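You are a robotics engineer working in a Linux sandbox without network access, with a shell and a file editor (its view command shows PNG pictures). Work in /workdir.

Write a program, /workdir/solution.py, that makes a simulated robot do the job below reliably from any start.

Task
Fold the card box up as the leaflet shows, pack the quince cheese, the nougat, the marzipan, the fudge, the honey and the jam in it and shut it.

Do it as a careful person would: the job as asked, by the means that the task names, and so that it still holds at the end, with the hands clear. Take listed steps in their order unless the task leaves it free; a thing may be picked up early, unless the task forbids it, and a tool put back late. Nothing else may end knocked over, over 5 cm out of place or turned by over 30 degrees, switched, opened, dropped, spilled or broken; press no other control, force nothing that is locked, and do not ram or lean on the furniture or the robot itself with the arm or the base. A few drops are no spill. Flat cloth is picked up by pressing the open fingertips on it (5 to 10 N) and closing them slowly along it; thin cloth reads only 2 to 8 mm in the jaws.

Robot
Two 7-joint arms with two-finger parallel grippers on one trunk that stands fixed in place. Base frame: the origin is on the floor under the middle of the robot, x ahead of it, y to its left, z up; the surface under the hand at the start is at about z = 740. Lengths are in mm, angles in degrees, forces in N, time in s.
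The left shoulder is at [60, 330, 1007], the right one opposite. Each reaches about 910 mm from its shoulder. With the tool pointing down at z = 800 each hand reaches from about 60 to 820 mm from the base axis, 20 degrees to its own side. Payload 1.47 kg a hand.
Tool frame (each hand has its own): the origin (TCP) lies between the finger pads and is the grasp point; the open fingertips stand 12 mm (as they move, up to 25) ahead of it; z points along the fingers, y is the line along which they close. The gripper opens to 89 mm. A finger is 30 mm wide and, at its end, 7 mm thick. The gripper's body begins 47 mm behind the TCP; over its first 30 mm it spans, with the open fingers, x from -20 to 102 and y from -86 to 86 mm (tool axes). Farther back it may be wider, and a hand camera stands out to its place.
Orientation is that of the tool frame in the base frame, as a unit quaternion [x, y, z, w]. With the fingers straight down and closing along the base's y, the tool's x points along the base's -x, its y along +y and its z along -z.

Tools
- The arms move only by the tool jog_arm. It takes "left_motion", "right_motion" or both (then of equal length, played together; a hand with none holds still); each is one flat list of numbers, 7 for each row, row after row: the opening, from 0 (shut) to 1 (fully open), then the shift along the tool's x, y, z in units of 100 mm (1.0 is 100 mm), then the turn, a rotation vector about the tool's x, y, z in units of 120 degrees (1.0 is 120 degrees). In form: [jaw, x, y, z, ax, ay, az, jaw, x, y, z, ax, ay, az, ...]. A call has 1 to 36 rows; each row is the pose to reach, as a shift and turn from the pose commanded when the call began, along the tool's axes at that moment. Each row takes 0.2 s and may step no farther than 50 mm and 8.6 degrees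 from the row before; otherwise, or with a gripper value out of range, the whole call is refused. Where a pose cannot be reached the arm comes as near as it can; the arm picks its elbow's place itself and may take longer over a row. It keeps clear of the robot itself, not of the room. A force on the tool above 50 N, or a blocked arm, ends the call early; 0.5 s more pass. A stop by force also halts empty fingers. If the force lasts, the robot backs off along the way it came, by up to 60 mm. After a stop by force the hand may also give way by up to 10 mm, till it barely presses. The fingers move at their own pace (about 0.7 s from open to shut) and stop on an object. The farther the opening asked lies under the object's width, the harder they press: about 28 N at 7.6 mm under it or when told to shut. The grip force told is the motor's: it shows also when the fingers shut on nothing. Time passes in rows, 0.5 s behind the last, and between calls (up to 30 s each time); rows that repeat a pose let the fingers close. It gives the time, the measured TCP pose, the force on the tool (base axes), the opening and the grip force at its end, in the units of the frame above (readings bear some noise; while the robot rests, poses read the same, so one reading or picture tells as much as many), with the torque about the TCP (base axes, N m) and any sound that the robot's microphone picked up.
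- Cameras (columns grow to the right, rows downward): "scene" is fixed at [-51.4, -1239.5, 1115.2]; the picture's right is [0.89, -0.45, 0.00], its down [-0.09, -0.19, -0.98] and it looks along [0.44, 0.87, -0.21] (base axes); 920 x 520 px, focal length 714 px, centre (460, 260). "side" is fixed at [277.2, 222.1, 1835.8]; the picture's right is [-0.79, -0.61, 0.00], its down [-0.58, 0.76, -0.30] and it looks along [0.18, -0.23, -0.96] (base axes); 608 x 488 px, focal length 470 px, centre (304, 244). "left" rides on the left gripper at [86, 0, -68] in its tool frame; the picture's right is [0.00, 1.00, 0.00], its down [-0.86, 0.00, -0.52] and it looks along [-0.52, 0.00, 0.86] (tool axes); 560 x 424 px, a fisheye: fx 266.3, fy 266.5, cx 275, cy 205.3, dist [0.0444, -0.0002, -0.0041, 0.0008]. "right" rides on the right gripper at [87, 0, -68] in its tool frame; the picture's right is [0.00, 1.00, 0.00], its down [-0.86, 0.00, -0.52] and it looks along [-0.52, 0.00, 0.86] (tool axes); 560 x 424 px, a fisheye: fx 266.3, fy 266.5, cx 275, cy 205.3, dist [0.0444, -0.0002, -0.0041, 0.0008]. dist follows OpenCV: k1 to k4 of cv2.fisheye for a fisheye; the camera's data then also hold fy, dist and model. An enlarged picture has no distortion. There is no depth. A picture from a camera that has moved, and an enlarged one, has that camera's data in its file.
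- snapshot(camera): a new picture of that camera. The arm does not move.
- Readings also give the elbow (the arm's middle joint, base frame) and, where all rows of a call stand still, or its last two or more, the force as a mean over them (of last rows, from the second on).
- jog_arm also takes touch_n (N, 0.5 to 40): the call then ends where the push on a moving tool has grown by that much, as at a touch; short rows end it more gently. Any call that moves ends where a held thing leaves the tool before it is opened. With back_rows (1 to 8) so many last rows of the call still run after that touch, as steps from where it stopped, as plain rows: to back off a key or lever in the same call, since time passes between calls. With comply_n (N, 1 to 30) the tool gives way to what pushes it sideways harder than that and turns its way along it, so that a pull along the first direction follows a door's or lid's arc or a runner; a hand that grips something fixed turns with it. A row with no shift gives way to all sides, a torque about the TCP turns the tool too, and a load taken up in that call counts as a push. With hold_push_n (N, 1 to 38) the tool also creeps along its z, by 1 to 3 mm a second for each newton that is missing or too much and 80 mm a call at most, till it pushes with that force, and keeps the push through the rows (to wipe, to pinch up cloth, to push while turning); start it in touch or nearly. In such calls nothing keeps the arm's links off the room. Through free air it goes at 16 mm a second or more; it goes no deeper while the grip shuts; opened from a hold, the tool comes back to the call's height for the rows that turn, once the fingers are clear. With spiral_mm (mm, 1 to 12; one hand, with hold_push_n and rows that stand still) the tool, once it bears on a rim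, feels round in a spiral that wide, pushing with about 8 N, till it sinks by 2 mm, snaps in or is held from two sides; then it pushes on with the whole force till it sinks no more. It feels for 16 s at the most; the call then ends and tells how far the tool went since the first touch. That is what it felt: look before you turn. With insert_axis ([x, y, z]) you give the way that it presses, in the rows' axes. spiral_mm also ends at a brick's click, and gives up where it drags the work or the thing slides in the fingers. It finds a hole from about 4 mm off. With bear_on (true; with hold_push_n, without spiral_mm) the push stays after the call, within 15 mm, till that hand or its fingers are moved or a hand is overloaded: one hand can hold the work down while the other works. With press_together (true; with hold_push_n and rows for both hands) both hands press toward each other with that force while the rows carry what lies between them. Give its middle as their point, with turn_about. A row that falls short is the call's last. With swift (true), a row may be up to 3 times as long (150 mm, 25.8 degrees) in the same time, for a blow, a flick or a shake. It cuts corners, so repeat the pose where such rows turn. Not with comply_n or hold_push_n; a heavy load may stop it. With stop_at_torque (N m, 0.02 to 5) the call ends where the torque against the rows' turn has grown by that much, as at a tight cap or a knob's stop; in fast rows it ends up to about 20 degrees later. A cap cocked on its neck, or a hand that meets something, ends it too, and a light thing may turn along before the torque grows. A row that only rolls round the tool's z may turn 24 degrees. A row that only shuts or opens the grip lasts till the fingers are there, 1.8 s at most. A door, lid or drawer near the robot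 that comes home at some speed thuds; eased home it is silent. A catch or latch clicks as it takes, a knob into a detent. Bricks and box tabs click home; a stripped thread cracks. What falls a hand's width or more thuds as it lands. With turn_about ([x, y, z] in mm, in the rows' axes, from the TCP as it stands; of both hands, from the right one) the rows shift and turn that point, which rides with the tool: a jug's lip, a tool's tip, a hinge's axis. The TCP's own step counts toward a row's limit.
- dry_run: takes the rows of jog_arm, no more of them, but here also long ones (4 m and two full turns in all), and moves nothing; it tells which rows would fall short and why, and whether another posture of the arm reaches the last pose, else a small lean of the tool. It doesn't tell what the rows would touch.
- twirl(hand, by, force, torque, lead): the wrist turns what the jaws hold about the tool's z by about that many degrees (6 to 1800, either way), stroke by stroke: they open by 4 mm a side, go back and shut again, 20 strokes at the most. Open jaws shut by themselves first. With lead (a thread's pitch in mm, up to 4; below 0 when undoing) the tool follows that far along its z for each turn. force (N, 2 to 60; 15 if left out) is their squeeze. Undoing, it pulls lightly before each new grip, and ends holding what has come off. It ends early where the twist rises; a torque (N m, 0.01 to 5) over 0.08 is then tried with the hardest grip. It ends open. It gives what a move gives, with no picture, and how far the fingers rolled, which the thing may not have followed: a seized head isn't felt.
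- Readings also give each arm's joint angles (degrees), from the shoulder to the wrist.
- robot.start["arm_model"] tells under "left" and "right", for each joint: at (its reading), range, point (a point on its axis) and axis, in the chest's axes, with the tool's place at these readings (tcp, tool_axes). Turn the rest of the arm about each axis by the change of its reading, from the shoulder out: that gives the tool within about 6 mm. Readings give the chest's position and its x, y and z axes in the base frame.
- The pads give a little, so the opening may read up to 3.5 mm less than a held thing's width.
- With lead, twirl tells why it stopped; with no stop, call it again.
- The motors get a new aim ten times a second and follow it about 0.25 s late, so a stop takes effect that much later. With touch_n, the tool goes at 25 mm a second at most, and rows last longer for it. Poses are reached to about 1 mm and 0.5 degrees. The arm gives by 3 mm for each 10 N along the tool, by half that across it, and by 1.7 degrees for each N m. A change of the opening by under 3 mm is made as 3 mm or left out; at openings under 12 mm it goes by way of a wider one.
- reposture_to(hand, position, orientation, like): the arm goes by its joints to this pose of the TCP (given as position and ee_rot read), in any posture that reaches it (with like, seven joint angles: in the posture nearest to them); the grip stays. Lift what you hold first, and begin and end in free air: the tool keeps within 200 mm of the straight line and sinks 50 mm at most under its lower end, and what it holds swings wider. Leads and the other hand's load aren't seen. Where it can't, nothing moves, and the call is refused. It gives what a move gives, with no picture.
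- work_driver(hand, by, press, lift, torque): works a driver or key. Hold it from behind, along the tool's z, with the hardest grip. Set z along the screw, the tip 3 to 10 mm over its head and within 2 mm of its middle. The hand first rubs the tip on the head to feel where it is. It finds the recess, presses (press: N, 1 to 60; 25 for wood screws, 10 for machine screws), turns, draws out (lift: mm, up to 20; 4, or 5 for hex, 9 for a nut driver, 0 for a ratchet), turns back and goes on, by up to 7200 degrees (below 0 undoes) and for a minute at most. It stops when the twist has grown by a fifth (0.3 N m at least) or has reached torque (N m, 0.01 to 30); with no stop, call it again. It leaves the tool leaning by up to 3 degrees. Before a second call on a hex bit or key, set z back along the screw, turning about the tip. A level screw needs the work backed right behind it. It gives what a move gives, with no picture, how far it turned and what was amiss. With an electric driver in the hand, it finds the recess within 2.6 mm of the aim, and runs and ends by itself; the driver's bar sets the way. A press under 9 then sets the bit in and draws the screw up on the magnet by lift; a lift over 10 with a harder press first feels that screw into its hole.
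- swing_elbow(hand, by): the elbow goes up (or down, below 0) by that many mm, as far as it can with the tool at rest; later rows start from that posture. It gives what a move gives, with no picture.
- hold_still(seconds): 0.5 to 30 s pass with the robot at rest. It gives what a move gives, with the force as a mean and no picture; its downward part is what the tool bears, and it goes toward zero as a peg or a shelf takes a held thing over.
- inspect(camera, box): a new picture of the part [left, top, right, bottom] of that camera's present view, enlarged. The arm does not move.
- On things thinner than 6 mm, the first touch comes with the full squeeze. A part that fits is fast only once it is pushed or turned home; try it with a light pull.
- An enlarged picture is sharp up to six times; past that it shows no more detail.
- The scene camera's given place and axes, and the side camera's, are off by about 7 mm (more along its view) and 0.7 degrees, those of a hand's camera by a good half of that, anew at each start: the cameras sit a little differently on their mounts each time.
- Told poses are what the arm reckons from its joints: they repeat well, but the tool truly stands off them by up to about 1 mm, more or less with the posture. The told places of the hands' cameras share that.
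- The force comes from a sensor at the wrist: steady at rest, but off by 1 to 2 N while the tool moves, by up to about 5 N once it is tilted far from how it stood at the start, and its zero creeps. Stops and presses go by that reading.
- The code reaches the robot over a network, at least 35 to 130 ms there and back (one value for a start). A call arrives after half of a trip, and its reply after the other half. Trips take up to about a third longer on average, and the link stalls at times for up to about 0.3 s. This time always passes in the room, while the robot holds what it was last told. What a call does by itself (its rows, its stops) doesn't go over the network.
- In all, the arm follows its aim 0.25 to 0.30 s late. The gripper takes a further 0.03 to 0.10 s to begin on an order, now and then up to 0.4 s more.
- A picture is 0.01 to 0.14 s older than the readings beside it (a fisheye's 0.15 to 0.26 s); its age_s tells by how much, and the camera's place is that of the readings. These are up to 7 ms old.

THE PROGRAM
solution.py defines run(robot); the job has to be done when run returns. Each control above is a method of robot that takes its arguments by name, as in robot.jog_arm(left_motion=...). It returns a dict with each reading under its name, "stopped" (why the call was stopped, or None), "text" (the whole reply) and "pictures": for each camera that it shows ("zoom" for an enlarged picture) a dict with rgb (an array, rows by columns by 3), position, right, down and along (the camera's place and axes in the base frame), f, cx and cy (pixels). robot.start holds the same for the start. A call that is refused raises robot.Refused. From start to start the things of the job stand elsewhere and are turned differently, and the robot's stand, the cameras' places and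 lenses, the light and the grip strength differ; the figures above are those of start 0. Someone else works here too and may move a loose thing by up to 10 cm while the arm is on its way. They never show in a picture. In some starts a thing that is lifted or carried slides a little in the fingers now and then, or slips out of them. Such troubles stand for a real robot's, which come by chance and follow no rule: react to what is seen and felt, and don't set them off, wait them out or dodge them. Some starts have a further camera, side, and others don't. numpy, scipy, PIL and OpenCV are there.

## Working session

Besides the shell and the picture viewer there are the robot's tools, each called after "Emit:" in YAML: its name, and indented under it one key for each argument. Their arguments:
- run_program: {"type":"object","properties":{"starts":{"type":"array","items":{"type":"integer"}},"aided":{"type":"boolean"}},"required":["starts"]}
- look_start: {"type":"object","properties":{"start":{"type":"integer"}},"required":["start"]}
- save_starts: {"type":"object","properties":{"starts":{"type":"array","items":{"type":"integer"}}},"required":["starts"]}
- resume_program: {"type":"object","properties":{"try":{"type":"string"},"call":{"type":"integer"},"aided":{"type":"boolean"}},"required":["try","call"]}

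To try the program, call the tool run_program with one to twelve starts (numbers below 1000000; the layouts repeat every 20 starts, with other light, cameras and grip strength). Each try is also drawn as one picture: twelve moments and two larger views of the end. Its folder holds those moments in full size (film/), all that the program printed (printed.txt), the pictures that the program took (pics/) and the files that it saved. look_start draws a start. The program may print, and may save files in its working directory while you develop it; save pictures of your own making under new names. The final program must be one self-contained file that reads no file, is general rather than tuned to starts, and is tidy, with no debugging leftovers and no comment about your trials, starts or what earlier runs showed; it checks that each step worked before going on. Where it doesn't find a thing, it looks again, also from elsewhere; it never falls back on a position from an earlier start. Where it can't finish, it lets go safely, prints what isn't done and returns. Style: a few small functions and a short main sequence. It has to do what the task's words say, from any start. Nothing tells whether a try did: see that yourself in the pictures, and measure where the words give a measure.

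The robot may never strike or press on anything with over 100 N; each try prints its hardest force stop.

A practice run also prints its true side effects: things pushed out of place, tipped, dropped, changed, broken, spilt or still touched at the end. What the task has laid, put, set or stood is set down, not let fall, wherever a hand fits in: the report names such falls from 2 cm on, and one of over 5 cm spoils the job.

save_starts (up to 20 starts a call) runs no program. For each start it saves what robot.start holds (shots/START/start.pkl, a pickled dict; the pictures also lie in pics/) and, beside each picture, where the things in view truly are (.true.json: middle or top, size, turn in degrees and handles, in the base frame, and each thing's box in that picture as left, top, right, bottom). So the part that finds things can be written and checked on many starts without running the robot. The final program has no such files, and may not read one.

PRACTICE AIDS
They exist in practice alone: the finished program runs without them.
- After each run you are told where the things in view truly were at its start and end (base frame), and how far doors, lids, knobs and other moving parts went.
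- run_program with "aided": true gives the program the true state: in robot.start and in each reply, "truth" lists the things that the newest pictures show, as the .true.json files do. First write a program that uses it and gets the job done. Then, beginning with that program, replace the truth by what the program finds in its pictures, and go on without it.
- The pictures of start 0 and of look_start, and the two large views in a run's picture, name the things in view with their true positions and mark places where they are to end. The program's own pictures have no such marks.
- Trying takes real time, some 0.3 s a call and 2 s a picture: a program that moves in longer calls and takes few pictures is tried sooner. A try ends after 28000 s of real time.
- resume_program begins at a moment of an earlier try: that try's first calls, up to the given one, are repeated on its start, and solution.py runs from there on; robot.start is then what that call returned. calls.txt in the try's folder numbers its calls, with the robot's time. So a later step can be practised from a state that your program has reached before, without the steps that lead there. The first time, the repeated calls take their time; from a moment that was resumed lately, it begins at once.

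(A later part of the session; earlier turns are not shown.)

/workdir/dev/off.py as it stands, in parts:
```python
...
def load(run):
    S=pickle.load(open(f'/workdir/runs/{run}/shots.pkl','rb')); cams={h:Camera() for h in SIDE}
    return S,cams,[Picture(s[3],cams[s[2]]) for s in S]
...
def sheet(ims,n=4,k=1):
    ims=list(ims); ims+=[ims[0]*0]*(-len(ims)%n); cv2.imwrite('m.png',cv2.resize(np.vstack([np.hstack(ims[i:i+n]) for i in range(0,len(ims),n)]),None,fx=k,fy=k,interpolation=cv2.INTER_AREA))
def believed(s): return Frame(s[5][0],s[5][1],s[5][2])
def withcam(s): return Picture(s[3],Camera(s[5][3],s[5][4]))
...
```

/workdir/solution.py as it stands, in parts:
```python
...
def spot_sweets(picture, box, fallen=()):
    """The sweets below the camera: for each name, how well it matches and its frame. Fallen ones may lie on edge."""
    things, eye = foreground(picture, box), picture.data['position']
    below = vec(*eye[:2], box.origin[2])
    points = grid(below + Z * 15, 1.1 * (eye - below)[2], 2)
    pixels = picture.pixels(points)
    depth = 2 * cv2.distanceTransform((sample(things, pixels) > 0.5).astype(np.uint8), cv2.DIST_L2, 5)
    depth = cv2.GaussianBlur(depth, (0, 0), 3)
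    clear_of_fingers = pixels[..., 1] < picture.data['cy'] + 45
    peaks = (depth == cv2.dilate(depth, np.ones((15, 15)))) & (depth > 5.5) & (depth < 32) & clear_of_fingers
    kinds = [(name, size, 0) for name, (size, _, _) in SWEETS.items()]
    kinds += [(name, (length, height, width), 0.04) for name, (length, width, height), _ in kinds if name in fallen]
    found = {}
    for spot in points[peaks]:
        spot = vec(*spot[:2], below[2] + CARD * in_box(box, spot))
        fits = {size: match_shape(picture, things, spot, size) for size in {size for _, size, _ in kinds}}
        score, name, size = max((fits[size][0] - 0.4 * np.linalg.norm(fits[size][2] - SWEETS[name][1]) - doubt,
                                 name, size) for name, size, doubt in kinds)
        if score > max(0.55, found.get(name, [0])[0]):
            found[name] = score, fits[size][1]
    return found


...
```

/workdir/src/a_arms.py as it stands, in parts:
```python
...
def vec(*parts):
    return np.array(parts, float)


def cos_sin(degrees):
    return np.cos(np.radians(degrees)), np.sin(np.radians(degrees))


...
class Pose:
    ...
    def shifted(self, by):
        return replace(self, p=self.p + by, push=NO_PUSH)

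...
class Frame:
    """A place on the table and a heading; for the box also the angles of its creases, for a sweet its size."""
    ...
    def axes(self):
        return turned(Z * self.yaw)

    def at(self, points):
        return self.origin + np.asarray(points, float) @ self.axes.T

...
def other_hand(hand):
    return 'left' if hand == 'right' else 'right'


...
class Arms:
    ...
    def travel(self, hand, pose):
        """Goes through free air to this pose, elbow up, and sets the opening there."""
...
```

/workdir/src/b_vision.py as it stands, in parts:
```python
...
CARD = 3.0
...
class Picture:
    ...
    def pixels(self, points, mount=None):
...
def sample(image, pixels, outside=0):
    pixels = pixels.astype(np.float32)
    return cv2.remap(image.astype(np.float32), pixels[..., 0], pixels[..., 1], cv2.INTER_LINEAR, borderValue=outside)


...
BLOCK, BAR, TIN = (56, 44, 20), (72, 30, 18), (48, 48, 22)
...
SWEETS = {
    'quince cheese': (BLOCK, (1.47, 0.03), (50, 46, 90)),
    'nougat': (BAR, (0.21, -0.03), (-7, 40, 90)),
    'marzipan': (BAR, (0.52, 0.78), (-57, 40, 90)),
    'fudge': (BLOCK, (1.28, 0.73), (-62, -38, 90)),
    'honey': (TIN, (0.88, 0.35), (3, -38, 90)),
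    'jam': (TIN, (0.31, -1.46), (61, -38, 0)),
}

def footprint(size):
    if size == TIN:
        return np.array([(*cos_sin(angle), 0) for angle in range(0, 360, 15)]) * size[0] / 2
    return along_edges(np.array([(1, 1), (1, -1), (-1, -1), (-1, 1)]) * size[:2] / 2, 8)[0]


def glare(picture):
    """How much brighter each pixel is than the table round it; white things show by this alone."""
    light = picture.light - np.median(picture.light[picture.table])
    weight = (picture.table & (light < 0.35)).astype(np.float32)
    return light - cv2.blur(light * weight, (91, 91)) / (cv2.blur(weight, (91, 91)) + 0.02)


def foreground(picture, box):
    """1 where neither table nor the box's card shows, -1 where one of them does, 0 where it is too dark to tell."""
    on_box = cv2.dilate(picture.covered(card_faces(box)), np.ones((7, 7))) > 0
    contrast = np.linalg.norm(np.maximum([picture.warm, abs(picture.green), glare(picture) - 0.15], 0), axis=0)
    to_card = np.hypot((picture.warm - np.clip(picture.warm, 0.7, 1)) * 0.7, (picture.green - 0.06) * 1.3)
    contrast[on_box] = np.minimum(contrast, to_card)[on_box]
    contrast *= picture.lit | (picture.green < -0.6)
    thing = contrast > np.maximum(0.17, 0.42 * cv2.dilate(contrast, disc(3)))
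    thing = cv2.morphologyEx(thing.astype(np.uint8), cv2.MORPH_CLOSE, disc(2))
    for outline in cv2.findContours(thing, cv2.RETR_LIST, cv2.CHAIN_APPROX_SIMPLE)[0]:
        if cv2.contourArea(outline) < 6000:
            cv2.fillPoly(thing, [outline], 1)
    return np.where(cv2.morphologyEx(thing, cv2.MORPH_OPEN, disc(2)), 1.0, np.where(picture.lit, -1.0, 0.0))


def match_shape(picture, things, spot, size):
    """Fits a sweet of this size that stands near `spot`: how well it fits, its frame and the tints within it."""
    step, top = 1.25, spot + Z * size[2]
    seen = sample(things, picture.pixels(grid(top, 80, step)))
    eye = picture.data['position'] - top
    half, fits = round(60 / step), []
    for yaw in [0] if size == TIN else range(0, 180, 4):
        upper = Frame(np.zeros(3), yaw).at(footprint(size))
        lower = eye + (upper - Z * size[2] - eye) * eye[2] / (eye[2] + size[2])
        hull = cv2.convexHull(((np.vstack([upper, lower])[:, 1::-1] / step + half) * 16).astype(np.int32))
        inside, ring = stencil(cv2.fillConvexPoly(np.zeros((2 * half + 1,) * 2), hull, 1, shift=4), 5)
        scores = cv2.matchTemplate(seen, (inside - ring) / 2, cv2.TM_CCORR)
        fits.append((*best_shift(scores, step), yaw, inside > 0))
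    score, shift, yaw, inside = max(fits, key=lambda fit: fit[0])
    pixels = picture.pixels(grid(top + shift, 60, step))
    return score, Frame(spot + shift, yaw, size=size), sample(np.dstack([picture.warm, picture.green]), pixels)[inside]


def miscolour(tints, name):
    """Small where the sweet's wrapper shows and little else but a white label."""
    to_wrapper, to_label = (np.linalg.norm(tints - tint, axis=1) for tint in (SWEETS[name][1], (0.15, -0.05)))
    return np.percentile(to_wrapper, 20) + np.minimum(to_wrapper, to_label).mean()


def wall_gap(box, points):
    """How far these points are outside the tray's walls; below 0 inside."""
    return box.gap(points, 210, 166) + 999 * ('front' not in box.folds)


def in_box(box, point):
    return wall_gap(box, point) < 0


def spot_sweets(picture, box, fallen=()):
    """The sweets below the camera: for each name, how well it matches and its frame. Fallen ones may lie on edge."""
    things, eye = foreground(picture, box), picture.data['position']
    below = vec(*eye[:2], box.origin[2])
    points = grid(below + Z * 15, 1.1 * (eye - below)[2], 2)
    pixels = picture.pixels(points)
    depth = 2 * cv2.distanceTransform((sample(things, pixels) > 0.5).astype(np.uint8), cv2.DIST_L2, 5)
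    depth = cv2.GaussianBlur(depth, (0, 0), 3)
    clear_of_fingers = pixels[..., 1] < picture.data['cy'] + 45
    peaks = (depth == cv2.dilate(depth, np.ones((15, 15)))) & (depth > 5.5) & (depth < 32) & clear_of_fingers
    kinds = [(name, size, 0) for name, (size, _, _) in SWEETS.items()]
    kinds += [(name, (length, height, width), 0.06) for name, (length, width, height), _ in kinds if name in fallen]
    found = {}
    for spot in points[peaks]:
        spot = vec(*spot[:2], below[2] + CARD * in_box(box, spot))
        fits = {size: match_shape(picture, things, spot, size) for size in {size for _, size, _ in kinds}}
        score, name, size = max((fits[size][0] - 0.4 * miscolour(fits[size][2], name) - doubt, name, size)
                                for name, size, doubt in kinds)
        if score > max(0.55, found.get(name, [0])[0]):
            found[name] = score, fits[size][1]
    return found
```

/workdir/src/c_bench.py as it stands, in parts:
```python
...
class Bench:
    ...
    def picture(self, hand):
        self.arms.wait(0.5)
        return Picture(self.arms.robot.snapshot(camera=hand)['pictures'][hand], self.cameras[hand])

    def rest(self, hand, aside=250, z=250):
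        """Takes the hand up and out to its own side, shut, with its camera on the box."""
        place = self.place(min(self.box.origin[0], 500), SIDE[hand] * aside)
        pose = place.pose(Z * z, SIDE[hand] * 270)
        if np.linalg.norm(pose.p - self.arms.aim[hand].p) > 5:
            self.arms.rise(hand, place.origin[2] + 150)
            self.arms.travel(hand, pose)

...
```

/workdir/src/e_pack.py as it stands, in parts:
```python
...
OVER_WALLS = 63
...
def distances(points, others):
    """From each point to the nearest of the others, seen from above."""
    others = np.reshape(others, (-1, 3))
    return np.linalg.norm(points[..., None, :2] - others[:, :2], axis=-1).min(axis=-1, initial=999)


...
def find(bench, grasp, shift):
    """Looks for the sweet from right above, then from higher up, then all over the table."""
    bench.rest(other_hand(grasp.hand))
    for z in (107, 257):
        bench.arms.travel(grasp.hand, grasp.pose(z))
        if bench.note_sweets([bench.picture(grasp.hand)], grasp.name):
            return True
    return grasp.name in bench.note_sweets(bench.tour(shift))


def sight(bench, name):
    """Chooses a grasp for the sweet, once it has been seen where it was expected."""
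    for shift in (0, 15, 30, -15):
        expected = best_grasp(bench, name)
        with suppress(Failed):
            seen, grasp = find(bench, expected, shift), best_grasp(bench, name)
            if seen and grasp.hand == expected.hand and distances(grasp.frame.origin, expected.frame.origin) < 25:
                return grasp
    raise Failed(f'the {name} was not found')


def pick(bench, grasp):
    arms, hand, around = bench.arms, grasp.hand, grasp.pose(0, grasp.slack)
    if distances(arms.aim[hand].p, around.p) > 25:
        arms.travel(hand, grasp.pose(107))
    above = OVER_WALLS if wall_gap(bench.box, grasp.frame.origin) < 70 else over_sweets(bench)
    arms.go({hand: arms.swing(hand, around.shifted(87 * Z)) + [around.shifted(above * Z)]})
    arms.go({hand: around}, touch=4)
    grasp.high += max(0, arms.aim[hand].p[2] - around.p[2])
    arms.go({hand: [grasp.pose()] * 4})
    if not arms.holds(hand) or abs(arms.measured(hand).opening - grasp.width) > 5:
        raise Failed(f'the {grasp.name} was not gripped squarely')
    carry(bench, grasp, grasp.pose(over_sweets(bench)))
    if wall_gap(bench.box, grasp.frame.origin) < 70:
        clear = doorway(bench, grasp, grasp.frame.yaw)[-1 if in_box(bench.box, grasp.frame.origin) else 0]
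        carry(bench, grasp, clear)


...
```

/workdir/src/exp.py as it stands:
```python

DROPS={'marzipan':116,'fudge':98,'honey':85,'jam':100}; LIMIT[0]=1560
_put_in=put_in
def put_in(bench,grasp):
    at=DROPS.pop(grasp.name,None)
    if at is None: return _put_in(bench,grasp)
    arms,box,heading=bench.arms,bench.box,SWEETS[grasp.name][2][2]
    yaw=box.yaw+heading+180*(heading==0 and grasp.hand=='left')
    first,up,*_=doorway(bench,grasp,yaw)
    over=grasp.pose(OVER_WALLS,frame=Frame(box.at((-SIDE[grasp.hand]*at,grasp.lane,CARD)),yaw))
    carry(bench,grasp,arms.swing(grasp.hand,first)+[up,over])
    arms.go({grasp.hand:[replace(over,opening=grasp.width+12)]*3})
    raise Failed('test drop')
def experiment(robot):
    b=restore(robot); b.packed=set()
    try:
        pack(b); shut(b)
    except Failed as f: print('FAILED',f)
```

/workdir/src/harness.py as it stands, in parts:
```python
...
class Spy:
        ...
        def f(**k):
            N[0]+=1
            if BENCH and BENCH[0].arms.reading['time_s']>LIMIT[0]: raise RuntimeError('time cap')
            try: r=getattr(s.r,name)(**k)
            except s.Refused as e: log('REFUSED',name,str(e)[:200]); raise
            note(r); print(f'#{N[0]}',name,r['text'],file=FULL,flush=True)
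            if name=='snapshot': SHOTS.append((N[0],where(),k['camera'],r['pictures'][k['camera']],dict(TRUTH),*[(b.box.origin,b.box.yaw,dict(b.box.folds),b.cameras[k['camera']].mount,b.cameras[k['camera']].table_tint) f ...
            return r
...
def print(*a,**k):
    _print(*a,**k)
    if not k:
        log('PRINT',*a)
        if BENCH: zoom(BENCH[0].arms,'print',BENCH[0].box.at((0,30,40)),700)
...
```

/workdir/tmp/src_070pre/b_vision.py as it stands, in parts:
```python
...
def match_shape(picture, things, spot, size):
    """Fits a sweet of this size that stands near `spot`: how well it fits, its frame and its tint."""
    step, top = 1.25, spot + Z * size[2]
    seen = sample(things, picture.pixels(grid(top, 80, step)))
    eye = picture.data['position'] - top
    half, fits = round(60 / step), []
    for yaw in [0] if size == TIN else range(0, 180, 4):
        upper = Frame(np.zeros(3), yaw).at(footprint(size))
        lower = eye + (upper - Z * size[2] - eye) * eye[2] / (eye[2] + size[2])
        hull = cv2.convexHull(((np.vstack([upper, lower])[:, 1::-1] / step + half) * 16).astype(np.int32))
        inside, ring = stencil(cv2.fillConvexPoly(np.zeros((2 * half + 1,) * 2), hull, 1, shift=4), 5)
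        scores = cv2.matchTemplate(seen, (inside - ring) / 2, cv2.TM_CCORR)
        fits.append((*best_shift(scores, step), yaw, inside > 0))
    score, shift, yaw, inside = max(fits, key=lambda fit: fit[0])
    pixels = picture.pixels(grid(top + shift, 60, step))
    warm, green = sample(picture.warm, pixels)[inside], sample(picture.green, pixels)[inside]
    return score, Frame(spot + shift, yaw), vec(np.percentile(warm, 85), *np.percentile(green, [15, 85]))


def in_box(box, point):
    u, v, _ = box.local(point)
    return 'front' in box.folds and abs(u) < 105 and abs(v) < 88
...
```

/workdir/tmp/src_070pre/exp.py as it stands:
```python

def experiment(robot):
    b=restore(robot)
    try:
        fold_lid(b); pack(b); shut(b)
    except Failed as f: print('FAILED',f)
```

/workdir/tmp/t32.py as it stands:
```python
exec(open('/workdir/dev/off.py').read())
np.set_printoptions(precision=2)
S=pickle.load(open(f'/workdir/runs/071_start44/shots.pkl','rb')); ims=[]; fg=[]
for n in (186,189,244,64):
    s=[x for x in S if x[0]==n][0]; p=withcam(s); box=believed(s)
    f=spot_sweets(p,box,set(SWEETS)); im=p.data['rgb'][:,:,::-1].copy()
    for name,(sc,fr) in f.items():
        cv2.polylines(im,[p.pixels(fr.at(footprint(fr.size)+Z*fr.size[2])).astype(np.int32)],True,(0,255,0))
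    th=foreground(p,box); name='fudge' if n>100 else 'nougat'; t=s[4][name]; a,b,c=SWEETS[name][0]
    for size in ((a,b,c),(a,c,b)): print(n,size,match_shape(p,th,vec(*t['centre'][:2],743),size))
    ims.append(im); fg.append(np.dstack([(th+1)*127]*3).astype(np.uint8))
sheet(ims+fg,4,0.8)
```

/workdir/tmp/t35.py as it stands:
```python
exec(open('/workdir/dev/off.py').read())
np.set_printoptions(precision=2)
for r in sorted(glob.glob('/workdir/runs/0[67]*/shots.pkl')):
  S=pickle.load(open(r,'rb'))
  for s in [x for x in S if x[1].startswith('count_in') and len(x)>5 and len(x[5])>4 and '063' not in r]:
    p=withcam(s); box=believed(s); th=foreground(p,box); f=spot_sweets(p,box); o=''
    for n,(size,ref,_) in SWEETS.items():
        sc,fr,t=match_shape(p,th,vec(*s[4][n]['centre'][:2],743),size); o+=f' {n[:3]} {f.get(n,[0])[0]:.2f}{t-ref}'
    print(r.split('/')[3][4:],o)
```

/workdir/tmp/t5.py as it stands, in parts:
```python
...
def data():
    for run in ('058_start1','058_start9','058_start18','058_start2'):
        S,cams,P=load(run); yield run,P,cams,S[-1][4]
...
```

View /workdir/tmp/m.png

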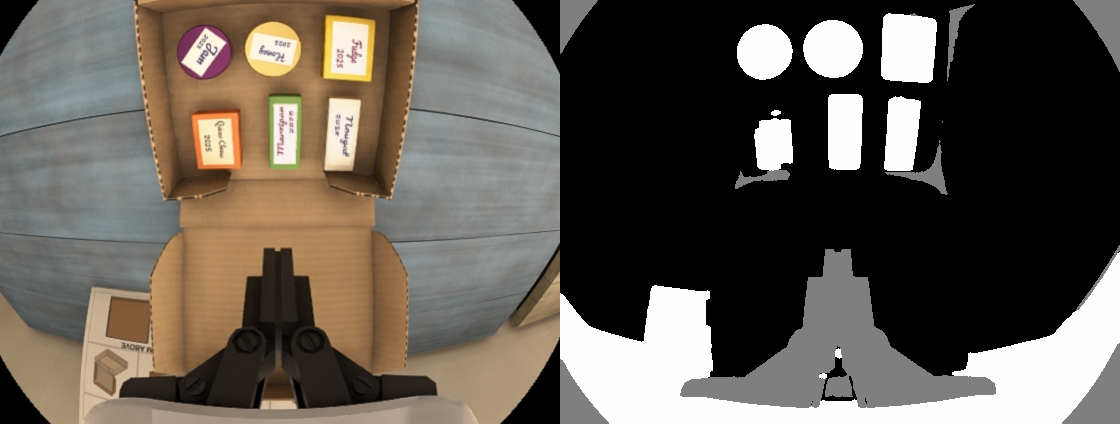

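```bash
cd /workdir && cat > tmp/t38.py <<'E'
exec(open('/workdir/dev/off.py').read())
np.set_printoptions(precision=2)
D=[d for d in pickle.load(open('tints.pkl','rb')) if d[4][d[2]][0]>0.58]
for P in (85,90,94):
  def feat(t): return vec(np.percentile(t[:,0],P),max(np.percentile(t[:,1],[100-P,P]),key=abs))
  ref={n:np.median([feat(f[z][1]) for _,m,z,_,f in D if m==n],axis=0) for n in SWEETS}
  print(P,ref)
  R={n:[] for n in SWEETS}
  for tag,n,true,boxed,fits in D:
    own=fits[true][0]-0.4*np.linalg.norm(feat(fits[true][1])-ref[n])
    oth,on=max((fits[z][0]-0.4*np.linalg.norm(feat(fits[z][1])-ref[m]),m) for m,(z,_,_) in SWEETS.items() if m!=n)
    R[n].append((own,own-oth,oth))
    if P==90 and(own<0.57 or own-oth<0.1): print('  ',tag,n,true,boxed,f'fit{fits[true][0]:.2f} own{own:.2f} {on} {oth:.2f}',feat(fits[true][1]))
  for n,v in R.items():
    v=np.array(v); print(n,len(v),'own',np.percentile(v[:,0],[0,5,50]),'margin',np.percentile(v[:,1],[0,5,50]),'other',v[:,2].max().round(2))
E
python3 tmp/t38.py
```

```text
85 {'quince cheese': array([1.44, 0.08]), 'nougat': array([0.38, 0.03]), 'marzipan': array([0.51, 0.76]), 'fudge': array([1.37, 0.8 ]), 'honey': array([0.93, 0.37]), 'jam': array([ 0.36, -1.46])}
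quince cheese 66 own [0.52 0.73 0.83] margin [0.01 0.17 0.25] other 0.68
nougat 71 own [0.63 0.66 0.87] margin [0.18 0.2  0.28] other 0.66
marzipan 77 own [0.65 0.71 0.87] margin [0.07 0.14 0.27] other 0.7
fudge 56 own [0.45 0.54 0.84] margin [0.02 0.08 0.25] other 0.67
honey 48 own [0.54 0.68 0.87] margin [0.15 0.25 0.43] other 0.51
jam 49 own [0.57 0.64 0.8 ] margin [0.51 0.57 0.74] other 0.19
90 {'quince cheese': array([ 1.5 , -0.08]), 'nougat': array([0.39, 0.03]), 'marzipan': array([0.52, 0.8 ]), 'fudge': array([1.46, 0.88]), 'honey': array([0.95, 0.38]), 'jam': array([ 0.38, -1.56])}
   069_start21#497find fudge (56, 44, 20) False fit0.64 own0.52 marzipan 0.35 [1.15 0.81]
   069_start21#501find fudge (56, 44, 20) False fit0.68 own0.44 marzipan 0.43 [0.86 0.75]
   069_start21#501find honey (48, 48, 22) False fit0.61 own0.47 fudge 0.39 [1.04 0.74]
   069_start21#504find honey (48, 48, 22) False fit0.67 own0.46 fudge 0.50 [1.3  0.76]
   069_start21#593count_in quince cheese (56, 44, 20) True fit0.60 own0.48 honey 0.50 [1.29 0.1 ]
   069_start45#110tour marzipan (72, 30, 18) False fit0.88 own0.77 nougat 0.67 [0.36 0.56]
   071_start44#218tour fudge (56, 20, 44) True fit0.61 own0.52 marzipan 0.32 [1.7 0.9]
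   071_start44#221tour fudge (56, 20, 44) True fit0.75 own0.51 marzipan 0.10 [1.99 1.15]
   071_start44#244find fudge (56, 20, 44) True fit0.64 own0.53 honey 0.24 [1.68 1.05]
quince cheese 66 own [0.48 0.67 0.82] margin [-0.01  0.16  0.26] other 0.63
nougat 71 own [0.62 0.64 0.87] margin [0.17 0.19 0.29] other 0.64
marzipan 77 own [0.59 0.71 0.87] margin [0.1  0.19 0.29] other 0.68
fudge 56 own [0.44 0.52 0.84] margin [0.01 0.15 0.34] other 0.59
honey 48 own [0.46 0.74 0.87] margin [-0.04  0.33  0.48] other 0.5
jam 49 own [0.58 0.64 0.8 ] margin [0.61 0.67 0.8 ] other 0.18
94 {'quince cheese': array([ 1.57, -0.12]), 'nougat': array([ 0.4 , -0.07]), 'marzipan': array([0.55, 0.84]), 'fudge': array([1.53, 0.94]), 'honey': array([0.98, 0.4 ]), 'jam': array([ 0.41, -1.65])}
quince cheese 66 own [0.46 0.63 0.83] margin [-0.02  0.14  0.34] other 0.61
nougat 71 own [0.59 0.62 0.87] margin [0.14 0.18 0.34] other 0.61
marzipan 77 own [0.55 0.7  0.87] margin [0.18 0.25 0.34] other 0.62
fudge 56 own [0.41 0.52 0.82] margin [-0.01  0.19  0.38] other 0.56
honey 48 own [0.38 0.76 0.87] margin [-0.16  0.34  0.5 ] other 0.54
jam 49 own [0.59 0.62 0.8 ] margin [0.6  0.66 0.84] other 0.17
```

```bash
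cd /workdir && python3 - <<'E'
def sub(f,a,b,n=1):
    s=open(f).read(); assert s.count(a)==n,(f,a,s.count(a)); open(f,'w').write(s.replace(a,b))
B='src/b_vision.py'
s=open(B).read()
i=s.index("    return score, Frame(spot + shift, yaw, size=size), sample("); j=s.index("def wall_gap")
s=s[:i]+'''    warm, green = sample(picture.warm, pixels)[inside], sample(picture.green, pixels)[inside]
    tint = vec(np.percentile(warm, 88), max(np.percentile(green, [12, 88]), key=abs))
    return score, Frame(spot + shift, yaw, size=size), tint


'''+s[j:]
open(B,'w').write(s)
sub(B,"its frame and the tints within it.","its frame and its wrapper's tint.")
sub(B,'''        score, name, size = max((fits[size][0] - 0.4 * miscolour(fits[size][2], name) - doubt, name, size)
                                for name, size, doubt in kinds)''','''        score, name, size = max((fits[size][0] - 0.4 * np.linalg.norm(fits[size][2] - SWEETS[name][1]) - doubt,
                                 name, size) for name, size, doubt in kinds)''')
for a,b in (("(1.47, 0.03)","(1.47, 0.00)"),("(0.21, -0.03)","(0.36, 0.00)"),("(1.28, 0.73)","(1.42, 0.85)"),("(0.88, 0.35)","(0.94, 0.38)"),("(0.31, -1.46)","(0.37, -1.52)")): sub(B,a,b)
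sub(B,'''    to_card = np.hypot((picture.warm - np.clip(picture.warm, 0.7, 1)) * 0.7, (picture.green - 0.06) * 1.3)
''','''    shade = np.clip(np.percentile(np.append(picture.light[on_box], 0), 70) - picture.light, 0, 0.7)
    card = np.clip(picture.warm, 0.7, 0.72 + 0.45 * shade)
    to_card = np.hypot((picture.warm - card) * 0.7, (picture.green - 0.06) * 1.3)
''')
E
python3 tmp/t35.py; python3 tmp/t32.py | cut -c1-60
```

```text
start0  qui 0.85[0.06 0.07] nou 0.68[0.25 0.05] mar 0.87[ 0.12 -0.03] fud 0.89[-0.   -0.07] hon 0.86[-0.16 -0.09] jam 0.83[0.17 0.02]
start18  qui 0.87[-0.01  0.14] nou 0.70[0.21 0.08] mar 0.89[ 0.09 -0.12] fud 0.86[-0.08 -0.06] hon 0.92[-0.06  0.01] jam 0.83[0.16 0.05]
start24  qui 0.85[-0.    0.08] nou 0.71[0.17 0.04] mar 0.89[ 0.08 -0.07] fud 0.87[-0.03 -0.06] hon 0.94[ 0.03 -0.02] jam 0.82[0.18 0.01]
start29  qui 0.77[0.18 0.1 ] nou 0.62[0.3  0.08] mar 0.85[ 0.15 -0.01] fud 0.89[ 0.04 -0.  ] hon 0.87[-0.19 -0.06] jam 0.82[0.16 0.02]
start39  qui 0.83[-0.05  0.09] nou 0.68[ 0.18 -0.07] mar 0.89[ 0.08 -0.08] fud 0.80[-0.21 -0.15] hon 0.84[-0.26 -0.11] jam 0.82[0.17 0.08]
start21  qui 0.79[-0.16  0.1 ] nou 0.69[0.26 0.07] mar 0.88[ 0.1  -0.08] fud 0.82[-0.16 -0.13] hon 0.90[-0.11 -0.03] jam 0.80[0.21 0.09]
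start26  qui 0.83[-0.01  0.13] nou 0.70[0.3  0.07] mar 0.85[ 0.13 -0.04] fud 0.81[-0.21 -0.14] hon 0.64[-0.51 -0.48] jam 0.80[0.19 0.15]
start44  qui 0.85[0.05 0.08] nou 0.68[0.25 0.05] mar 0.90[ 0.14 -0.01] fud 0.89[-0.03 -0.04] hon 0.62[-0.58 -0.49] jam 0.83[0.12 0.1 ]
186 (56, 44, 20) (np.float32(0.65835994), Frame(origin=array
186 (56, 20, 44) (np.float32(0.8750754), Frame(origin=array(
189 (56, 44, 20) (np.float32(0.5746373), Frame(origin=array(
189 (56, 20, 44) (np.float32(0.8680259), Frame(origin=array(
244 (56, 44, 20) (np.float32(0.6455481), Frame(origin=array(
244 (56, 20, 44) (np.float32(0.64190954), Frame(origin=array
64 (72, 30, 18) (np.float32(0.7941127), Frame(origin=array([
64 (72, 18, 30) (np.float32(0.9046243), Frame(origin=array([
```

View /workdir/tmp/m.png

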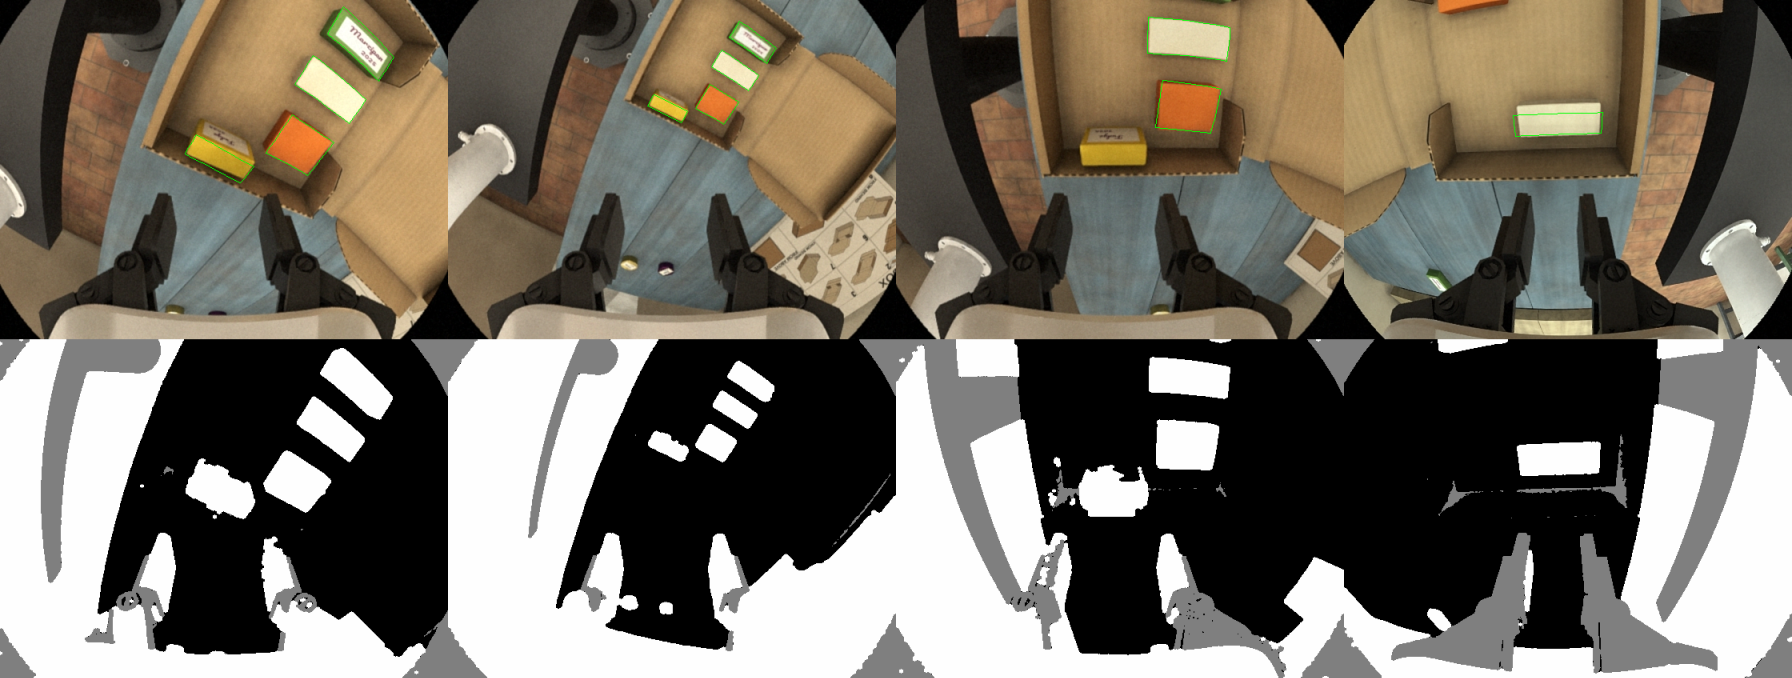

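```bash
cd /workdir && python3 - <<'E'
def sub(f,a,b,n=1):
    s=open(f).read(); assert s.count(a)==n,(f,a,s.count(a)); open(f,'w').write(s.replace(a,b))
B='src/b_vision.py'
sub(B,"max(np.percentile(green, [12, 88]), key=abs))","min(0, np.percentile(green, 12)) + max(0, np.percentile(green, 88)))")
E
sed -i 's/for P in (85,90,94)/for P in (88,)/; s/max(np.percentile(t\[:,1\],\[100-P,P\]),key=abs)/min(0,np.percentile(t[:,1],12))+max(0,np.percentile(t[:,1],88))/; s/P==90/P==88/' tmp/t38.py; python3 tmp/t38.py
```

```text
88 {'quince cheese': array([ 1.47, -0.  ]), 'nougat': array([0.39, 0.01]), 'marzipan': array([0.51, 0.67]), 'fudge': array([1.42, 0.78]), 'honey': array([0.94, 0.37]), 'jam': array([ 0.37, -1.51])}
   065_start29#65sight jam (48, 48, 22) False fit0.66 own0.57 nougat -0.09 [ 0.39 -1.73]
   065_start39#44tour fudge (56, 44, 20) False fit0.91 own0.71 quince cheese 0.65 [1.02 0.47]
   069_start21#497find fudge (56, 44, 20) False fit0.64 own0.52 marzipan 0.36 [1.11 0.72]
   069_start21#501find fudge (56, 44, 20) False fit0.68 own0.45 marzipan 0.43 [0.85 0.65]
   069_start21#501find honey (48, 48, 22) False fit0.61 own0.49 fudge 0.40 [1.04 0.66]
   069_start21#504find honey (48, 48, 22) False fit0.67 own0.52 fudge 0.50 [1.22 0.61]
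   069_start21#593count_in quince cheese (56, 44, 20) True fit0.60 own0.51 honey 0.51 [1.27 0.1 ]
   069_start45#110tour marzipan (72, 30, 18) False fit0.88 own0.76 nougat 0.72 [0.35 0.41]
   069_start45#130tour fudge (56, 44, 20) False fit0.86 own0.70 quince cheese 0.62 [1.13 0.49]
   069_start45#593tour fudge (56, 44, 20) False fit0.87 own0.71 quince cheese 0.63 [1.14 0.49]
   071_start44#218tour fudge (56, 20, 44) True fit0.61 own0.53 marzipan 0.35 [1.62 0.86]
   071_start44#221tour fudge (56, 20, 44) True fit0.75 own0.51 marzipan 0.13 [1.91 1.11]
   071_start44#244find fudge (56, 20, 44) True fit0.64 own0.50 honey 0.24 [1.67 1.05]
quince cheese 66 own [0.51 0.72 0.85] margin [0.   0.15 0.25] other 0.64
nougat 71 own [0.62 0.65 0.88] margin [0.15 0.15 0.25] other 0.68
marzipan 77 own [0.61 0.69 0.87] margin [0.04 0.14 0.25] other 0.73
fudge 56 own [0.45 0.51 0.84] margin [0.01 0.07 0.27] other 0.66
honey 48 own [0.49 0.71 0.87] margin [0.02 0.29 0.45] other 0.51
jam 49 own [0.57 0.63 0.8 ] margin [0.61 0.63 0.77] other 0.19
```

```bash
cd /workdir && python3 - <<'E'
def sub(f,a,b,n=1):
    s=open(f).read(); assert s.count(a)==n,(f,a,s.count(a)); open(f,'w').write(s.replace(a,b))
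B='src/b_vision.py'
sub(B,"np.percentile(warm, 88), min(0, np.percentile(green, 12)) + max(0, np.percentile(green, 88)))","np.percentile(warm, 88), max(np.percentile(green, [10, 90]), key=abs))")
sub(B,"(0.52, 0.78)","(0.50, 0.75)"); sub(B,"(1.42, 0.85)","(1.38, 0.82)"); sub(B,"(0.94, 0.38)","(0.88, 0.34)")
E
dev/mk exp
```

```text
(no output)
```

Emit:
resume_program:
  try: "069_start44"
  call: 425
  aided: true

```text
start 44: the program ran to its end; ended at 1564 s after 372 calls; force stops 0; side effects: sweets honey was dropped, not set down; honey was let fall 5 cm into its place; picture: runs/072_start44/film.png
truly, at the start (base frame, mm): card box middle [466.0, -213.0, 741.0], turned 21.0 degrees; quince cheese middle [538.0, 416.0, 750.0], turned 67.0 degrees; card box inside top [465.0, -211.0, 743.0], turned 21.0 degrees; nougat middle [376.0, 282.0, 749.0], turned -29.0 degrees; marzipan middle [634.0, 63.0, 749.0], turned -160.0 degrees; fudge middle [372.0, -470.0, 750.0], turned 27.0 degrees; honey middle [481.0, -515.0, 751.0], turned 162.0 degrees; jam middle [586.0, -492.0, 751.0], turned -115.0 degrees; card box lid flap middle [345.0, 101.0, 741.0], turned to 0.0 degrees (shut 90.0, open 0.0); card box left front ear middle [385.0, -370.0, 741.0], turned to -0.0 degrees (shut 90.0, open 0.0); card box lid middle [383.0, 1.0, 741.0], turned to -0.0 degrees (shut 90.0, open 0.0); card box left side middle [342.0, -261.0, 741.0], turned to 0.0 degrees (shut 90.0, open 0.0); card box right lid wing middle [496.0, 48.0, 741.0], turned to 0.0 degrees (shut 90.0, open 0.0); card box front wall middle [508.0, -323.0, 741.0], turned to -0.0 degrees (shut 90.0, open 0.0); card box wall top middle [518.0, -349.0, 741.0], turned to -0.0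 degrees (shut 90.0, open 0.0); card box inner wall middle [528.0, -376.0, 741.0], turned to -0.0 degrees (shut 90.0, open 0.0)
truly, at the end (base frame, mm): card box middle [403.0, 22.0, 741.0], turned -89.0 degrees; quince cheese middle [446.0, -30.0, 753.0], turned 0.0 degrees; card box inside top [405.0, 22.0, 743.0], turned -89.0 degrees; nougat middle [443.0, 27.0, 752.0], turned -90.0 degrees; marzipan middle [442.0, 77.0, 752.0], turned 90.0 degrees; fudge middle [364.0, 82.0, 765.0], turned 0.0 degrees; honey middle [364.0, -58.0, 767.0], turned -170.0 degrees; jam middle [586.0, -492.0, 751.0], turned -115.0 degrees; card box right front ear middle [316.0, -57.0, 767.0], turned to 89.6 degrees (shut 90.0, open 0.0); card box wall top middle [315.0, 21.0, 793.0], turned to 90.3 degrees (shut 90.0, open 0.0); card box right side middle [405.0, -85.0, 767.0], turned to 89.9 degrees (shut 90.0, open 0.0); card box inner wall middle [319.0, 21.0, 767.0], turned to 88.9 degrees (shut 90.0, open 0.0); card box front wall middle [312.0, 21.0, 767.0], turned to 89.4 degrees (shut 90.0, open 0.0); card box right back ear middle [490.0, -56.0, 767.0], turned to 95.2 degrees (shut 90.0, open 0.0); card box back wall middle [516.0, 23.0, 757.0], turned to 37.2 degrees (shut 90.0, open 0.0); card box left side middle [402.0, 128.0, 767.0], turned to 89.6 degrees (shut 90.0, open 0.0)
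truly, parts that move: card box lid flap turns from 90 (shut) to 0 (open) degrees: 0 at the start, 0 to 97.4 on the way, 97.4 at the end; card box left front ear turns from 90 (shut) to 0 (open) degrees: -0 at the start, -0 to 89.6 on the way, 89.6 at the end; card box lid turns from 90 (shut) to 0 (open) degrees: -0 at the start, -0 to 5.4 on the way, 5.4 at the end; card box left side turns from 90 (shut) to 0 (open) degrees: 0 at the start, 0 to 89.6 on the way, 89.6 at the end; card box right lid wing turns from 90 (shut) to 0 (open) degrees: 0 at the start, 0 to 61.9 on the way, 61.9 at the end; card box front wall turns from 90 (shut) to 0 (open) degrees: -0 at the start, -0 to 89.4 on the way, 89.4 at the end; card box wall top turns from 90 (shut) to 0 (open) degrees: -0 at the start, -0 to 90.3 on the way, 90.3 at the end; card box inner wall turns from 90 (shut) to 0 (open) degrees: -0 at the start, -0 to 89 on the way, 88.9 at the end
Interrupted: test drop
Interrupted: test drop
Interrupted: the fudge was not gripped squarely
Interrupted: test drop
```

```bash
cd /workdir; grep -E "^(GRASP|SWEETS|PRINT|LOOK|EXC)|stopped|TILT" runs/072_start44/log.txt | cut -c1-150 | head -90
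```

```text
SWEETS #4  qui(541,419)y68e(-3,-3)-1
GRASP quince cheese left yaw68 w44 lean0 slack16 aside0 room49 awk-79 (-402,138,0)
#10 t855 carry:1140 | (399,20)y-90  | L:w44 R:w0 stopped in row 2 (left hand): the force on the tool changed by as much
LOOK #18 0.96 box(399.6,18.5,739.6)y-90.3 err(-1.4,-0.6)
SWEETS #22  nou(381,429)y92e(-1,-1)-2
GRASP nougat left yaw92 w30 lean0 slack16 aside0 room217 awk-80 (-410,-21,0)
#28 t889 carry:1140 | (399,20)y-90  | L:w29 R:w0 stopped in row 2 (left hand): the force on the tool changed by as much
LOOK #36 0.96 box(399.6,18.6,739.6)y-90.3 err(-1.4,-0.6)
SWEETS #40  mar(645,430)y88e(-1,-2)+2
GRASP marzipan left yaw88 w30 lean0 slack16 aside0 room319 awk-79 (-413,243,0)
PRINT Interrupted: test drop
LOOK #55 0.95 box(399.8,18.8,739.6)y-90.4 err(-1.2,-0.8)
SWEETS #59  mar(374,167)y0 tilt180e(-1,-1)+0
SWEETS #62  mar(375,166)y0 tilt180e(-2,0)+0
GRASP marzipan left yaw90 w72 lean0 slack16 aside0 room26 awk-45 (-147,-25,0)
#69 t965 carry:1140 | (399,20)y-90  | L:w72 R:w0 stopped in row 2 (left hand): the force on the tool changed by as much
LOOK #77 0.96 box(399.7,18.5,739.6)y-90.3 err(-1.5,-0.7)
SWEETS #81  mar(379,430)y0 tilt180e(1,-1)+0
GRASP marzipan left yaw180 w30 lean0 slack16 aside0 room270 awk-71 (-411,-22,0)
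#88 t1001 carry:1140 | (399,20)y-90  | L:w30 R:w0 stopped in row 2 (left hand): the force on the tool changed by as much
LOOK #96 0.96 box(399.7,18.6,739.6)y-90.3 err(-1.4,-0.7)
SWEETS #100  fud(370,-472)y28e(2,2)-1
GRASP fudge right yaw208 w44 lean0 slack16 aside0 room59 awk-74 (491,-28,0)
PRINT Interrupted: test drop
LOOK #115 0.95 box(399.7,18.4,739.6)y-90.3 err(-1.6,-0.8)
SWEETS #119 
SWEETS #122  fud(365,-78)y12 EDGE tilt90e(-2,9)-13
GRASP fudge right yaw282 w56 lean0 slack9 aside-12 room-4 awk598 (96,-34,3)
#124 t1060 pick:1125 | (399,20)y-90  | L:w0 R:w66 stopped in row 1 (right hand): the force on the tool changed by as muc
PRINT Interrupted: the fudge was not gripped squarely
LOOK #134 0.94 box(404.3,20.2,739.6)y-89.8 err(-1.8,-0.3)
SWEETS #138 
SWEETS #141  fud(369,-74)y172 EDGE tilt90e(0,6)+7
GRASP fudge right yaw262 w56 lean0 slack9 aside-12 room1 awk236 (94,-36,3)
#143 t1088 pick:1125 | (403,22)y-89  | L:w0 R:w65 stopped in row 2 (right hand): the force on the tool changed by as muc
#149 t1104 carry:1140 | (403,22)y-89  | L:w0 R:w56 stopped in row 3 (right hand): the force on the tool changed by as muc
LOOK #157 0.97 box(403.9,19.9,739.6)y-89.8 err(-2.1,-0.9)
SWEETS #161  fud(368,-296)y8 EDGE tilt90e(1,0)-1
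GRASP fudge right yaw188 w20 lean0 slack16 aside0 room178 awk-69 (316,-37,0)
#168 t1140 carry:1140 | (403,22)y-89  | L:w0 R:w20 stopped in row 2 (right hand): the force on the tool changed by as muc
LOOK #176 0.95 box(403.9,19.8,739.6)y-89.8 err(-2.2,-0.9)
SWEETS #180  hon(479,-518)y0e(2,3)
GRASP honey right yaw270 w48 lean0 slack16 aside0 room44 awk-80 (538,73,0)
PRINT Interrupted: test drop
LOOK #195 0.95 box(404.1,19.9,739.6)y-89.9 err(-2.1,-1.0)
SWEETS #199 
SWEETS #202 
SWEETS #239  fud(367,81)y0 EDGE tilt90e(-3,1)+0 nou(443,27)y0e(-0,-0)+0 qui(445,-33)y0e(1,3)+0 mar(443,77)y0 tilt180e(-1,-0)+0 jam(584,-497)y0e(2,5)
SWEETS #243 
SWEETS #246 
SWEETS #283  fud(361,84)y4 EDGE tilt90e(3,-2)-4 nou(443,27)y0e(0,-0)+0 qui(447,-34)y0e(-1,4)+0 mar(442,77)y0 tilt180e(-0,0)+0 jam(585,-499)y0e(1,7)
SWEETS #287 
SWEETS #290 
SWEETS #327  fud(361,83)y0 EDGE tilt90e(3,-1)+0 nou(444,27)y0e(-1,-0)+0 qui(446,-34)y0e(0,4)+0 mar(443,77)y0 tilt180e(-1,0)+0 jam(585,-498)y0e(1,6)
SWEETS #331 
SWEETS #334 
SWEETS #371  fud(359,83)y0 EDGE tilt90e(5,-1)+0 nou(443,25)y0e(-0,2)+0 qui(447,-33)y0e(-1,3)+0 mar(443,78)y0 tilt180e(-1,-1)+0 hon(356,-58)y176 EDGE t
GRASP honey right yaw356 w22 lean0 slack9 aside0 room-2 awk358 (78,-48,3)
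EXC ~~~~^^^^^^^^^^^^^^
```

```bash
cd /workdir && python3 - <<'E'
def sub(f,a,b,n=1):
    s=open(f).read(); assert s.count(a)==n,(f,a,s.count(a)); open(f,'w').write(s.replace(a,b))
B='src/b_vision.py'
s=open(B).read()
i=s.index("def footprint"); j=s.index("def glare")
s=s[:i]+'''def solid(size):
    """The corners of a sweet of this size; a tin may stand on its rim."""
    corners = np.array(list(product((-1, 1), repeat=3)))
    if sorted(size) == sorted(TIN):
        corners = np.array([(*cos_sin(angle), end) for angle in range(0, 360, 15) for end in (-1, 1)])
    return (corners[:, [0, 1, 2] if size == TIN else [0, 2, 1]] + Z) * size / 2


'''+s[j:]
open(B,'w').write(s)
sub(B,'''        upper = Frame(np.zeros(3), yaw).at(footprint(size))
        lower = eye + (upper - Z * size[2] - eye) * eye[2] / (eye[2] + size[2])
        hull = cv2.convexHull(((np.vstack([upper, lower])[:, 1::-1] / step + half) * 16).astype(np.int32))
''','''        rays = Frame(-Z * size[2], yaw).at(solid(size)) - eye
        outline = eye - rays * eye[2] / rays[:, 2:]
        hull = cv2.convexHull(((outline[:, 1::-1] / step + half) * 16).astype(np.int32))
''')
E
cat > tmp/t39.py <<'E'
exec(open('/workdir/dev/off.py').read())
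np.set_printoptions(precision=2)
S=pickle.load(open(f'/workdir/runs/072_start44/shots.pkl','rb')); ims=[]; fg=[]
for n,name in ((119,'fudge'),(122,'fudge'),(199,'honey'),(202,'honey')):
    s=[x for x in S if x[0]==n][0]; p=withcam(s); box=believed(s)
    f=spot_sweets(p,box,{'fudge','honey'}); im=p.data['rgb'][:,:,::-1].copy()
    for k,(sc,fr) in f.items():
        cv2.polylines(im,[cv2.convexHull(p.pixels(fr.at(solid(fr.size))).astype(np.int32))],True,(0,255,0))
    th=foreground(p,box); t=s[4][name]; a,b,c=SWEETS[name][0]
    for size in ((a,b,c),(a,c,b)): print(n,t['centre'],t['yaw'],t['tilt'],*(lambda m:(round(float(m[0]),2),m[1].origin,m[1].yaw,size,m[2]))(match_shape(p,th,vec(*t['centre'][:2],743),size)))
    ims.append(im); fg.append(np.dstack([(th+1)*127]*3).astype(np.uint8))
sheet(ims+fg,4,0.8)
E
python3 tmp/t39.py
```

```text
119 [363.0, -69.0, 765.0] 179.0 90 0.65 [371.75 -85.25 743.  ] 32 (56, 44, 20) [1.7  1.07]
119 [363.0, -69.0, 765.0] 179.0 90 0.72 [364.25 -71.5  743.  ] 0 (56, 20, 44) [1.71 1.08]
122 [363.0, -69.0, 765.0] 179.0 90 0.56 [366.75 -80.25 743.  ] 28 (56, 44, 20) [1.49 0.93]
122 [363.0, -69.0, 765.0] 179.0 90 0.78 [364.25 -75.25 743.  ] 4 (56, 20, 44) [1.51 0.94]
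199 [364.0, -58.0, 767.0] -170.0 87 0.46 [364.   -69.25 743.  ] 0 (48, 48, 22) [1.38 0.49]
199 [364.0, -58.0, 767.0] -170.0 87 0.55 [367.75 -66.75 743.  ] 20 (48, 22, 48) [1.32 0.47]
202 [364.0, -58.0, 767.0] -170.0 87 0.62 [364.  -65.5 743. ] 0 (48, 48, 22) [1.2  0.41]
202 [364.0, -58.0, 767.0] -170.0 87 0.71 [365.25 -63.   743.  ] 176 (48, 22, 48) [1.22 0.42]
```

View /workdir/tmp/m.png

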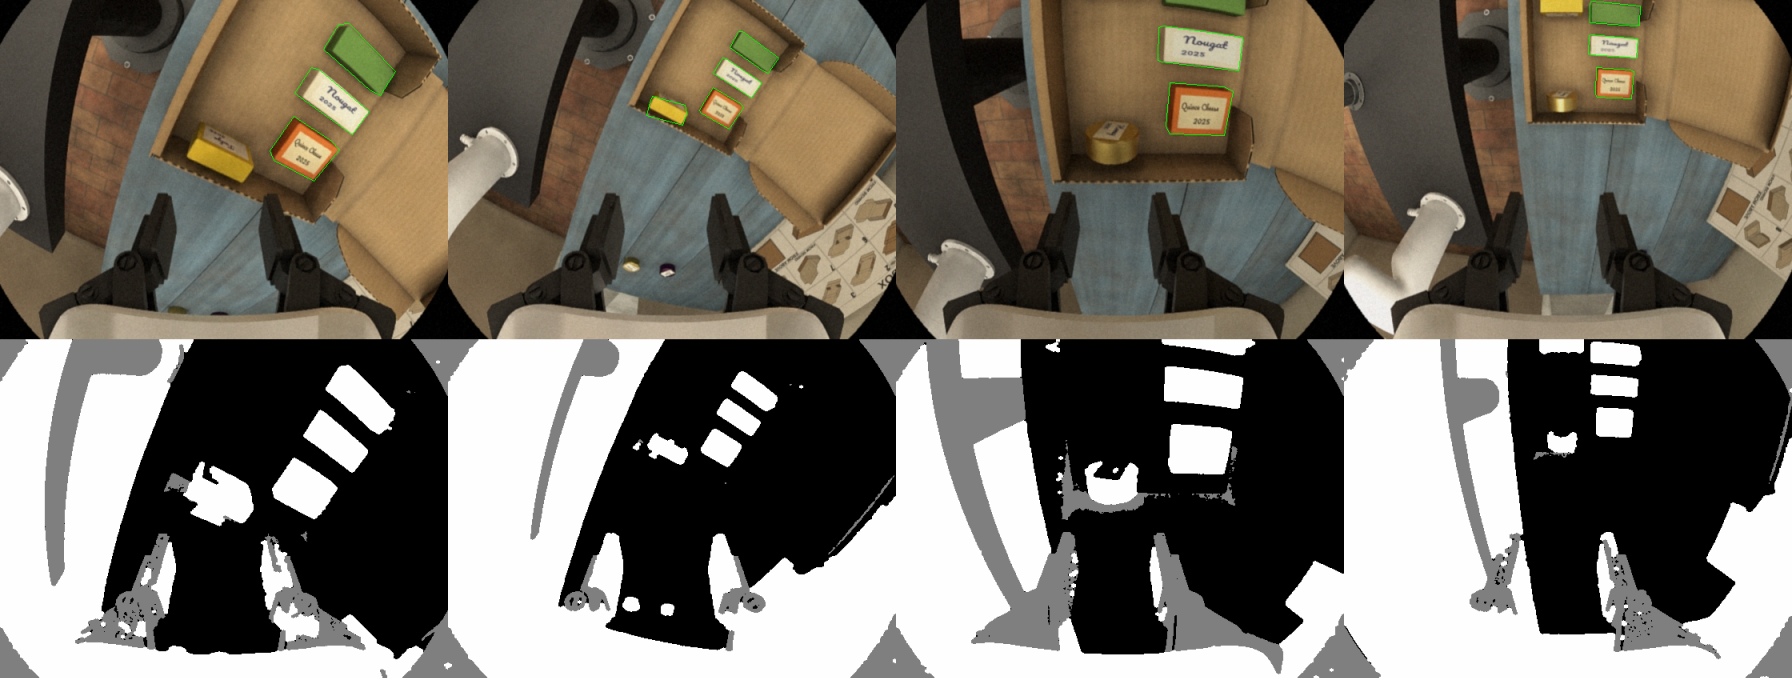

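```bash
cd /workdir && python3 - <<'E'
def sub(f,a,b,n=1):
    s=open(f).read(); assert s.count(a)==n,(f,a,s.count(a)); open(f,'w').write(s.replace(a,b))
B,P='src/b_vision.py','src/e_pack.py'
sub(B,'''        spot = vec(*spot[:2], below[2] + CARD * in_box(box, spot))
''','''        boxed = in_box(box, spot)
        spot = vec(*spot[:2], below[2] + CARD * boxed)
''')
sub(B,"if score > max(0.55, found.get(name, [0])[0]):","if score > max(0.43 if boxed else 0.55, found.get(name, [0])[0]):")
sub(B,'''def in_box(box, point):
    return wall_gap(box, point) < 0
''','''def in_box(box, point):
    return wall_gap(box, point) < 0


def by_box(box, point):
    return wall_gap(box, point) < 70
''')
sub(P,'''    """Looks for the sweet from right above, then from higher up, then all over the table."""
    bench.rest(other_hand(grasp.hand))
    for z in (107, 257):
        bench.arms.travel(grasp.hand, grasp.pose(z))
''','''    """Looks for the sweet from above (by the walls, straight down), from higher up, then all over the table."""
    bench.rest(other_hand(grasp.hand))
    for pose in (grasp.pose(107), grasp.pose(257)):
        bench.arms.travel(grasp.hand, pose.shifted(-80 * pose.axes[:, 0] * by_box(bench.box, grasp.frame.origin)))
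''')
sub(P,"above = OVER_WALLS if wall_gap(bench.box, grasp.frame.origin) < 70 else","above = OVER_WALLS if by_box(bench.box, grasp.frame.origin) else")
sub(P,"    if wall_gap(bench.box, grasp.frame.origin) < 70:\n","    if by_box(bench.box, grasp.frame.origin):\n")
sub(P,'''            if seen and grasp.hand == expected.hand and distances(grasp.frame.origin, expected.frame.origin) < 25:''','''            if seen and grasp.hand == expected.hand and distances(grasp.frame.origin, expected.frame.origin) < 25:''')
sub('src/exp.py',"DROPS={'marzipan':116,'fudge':98,'honey':85,'jam':100}; LIMIT[0]=1560","DROPS={'fudge':98,'honey':85,'jam':78}; LIMIT[0]=1500")
E
grep -n "footprint" src/*.py; dev/mk exp
```

```text
(no output)
```

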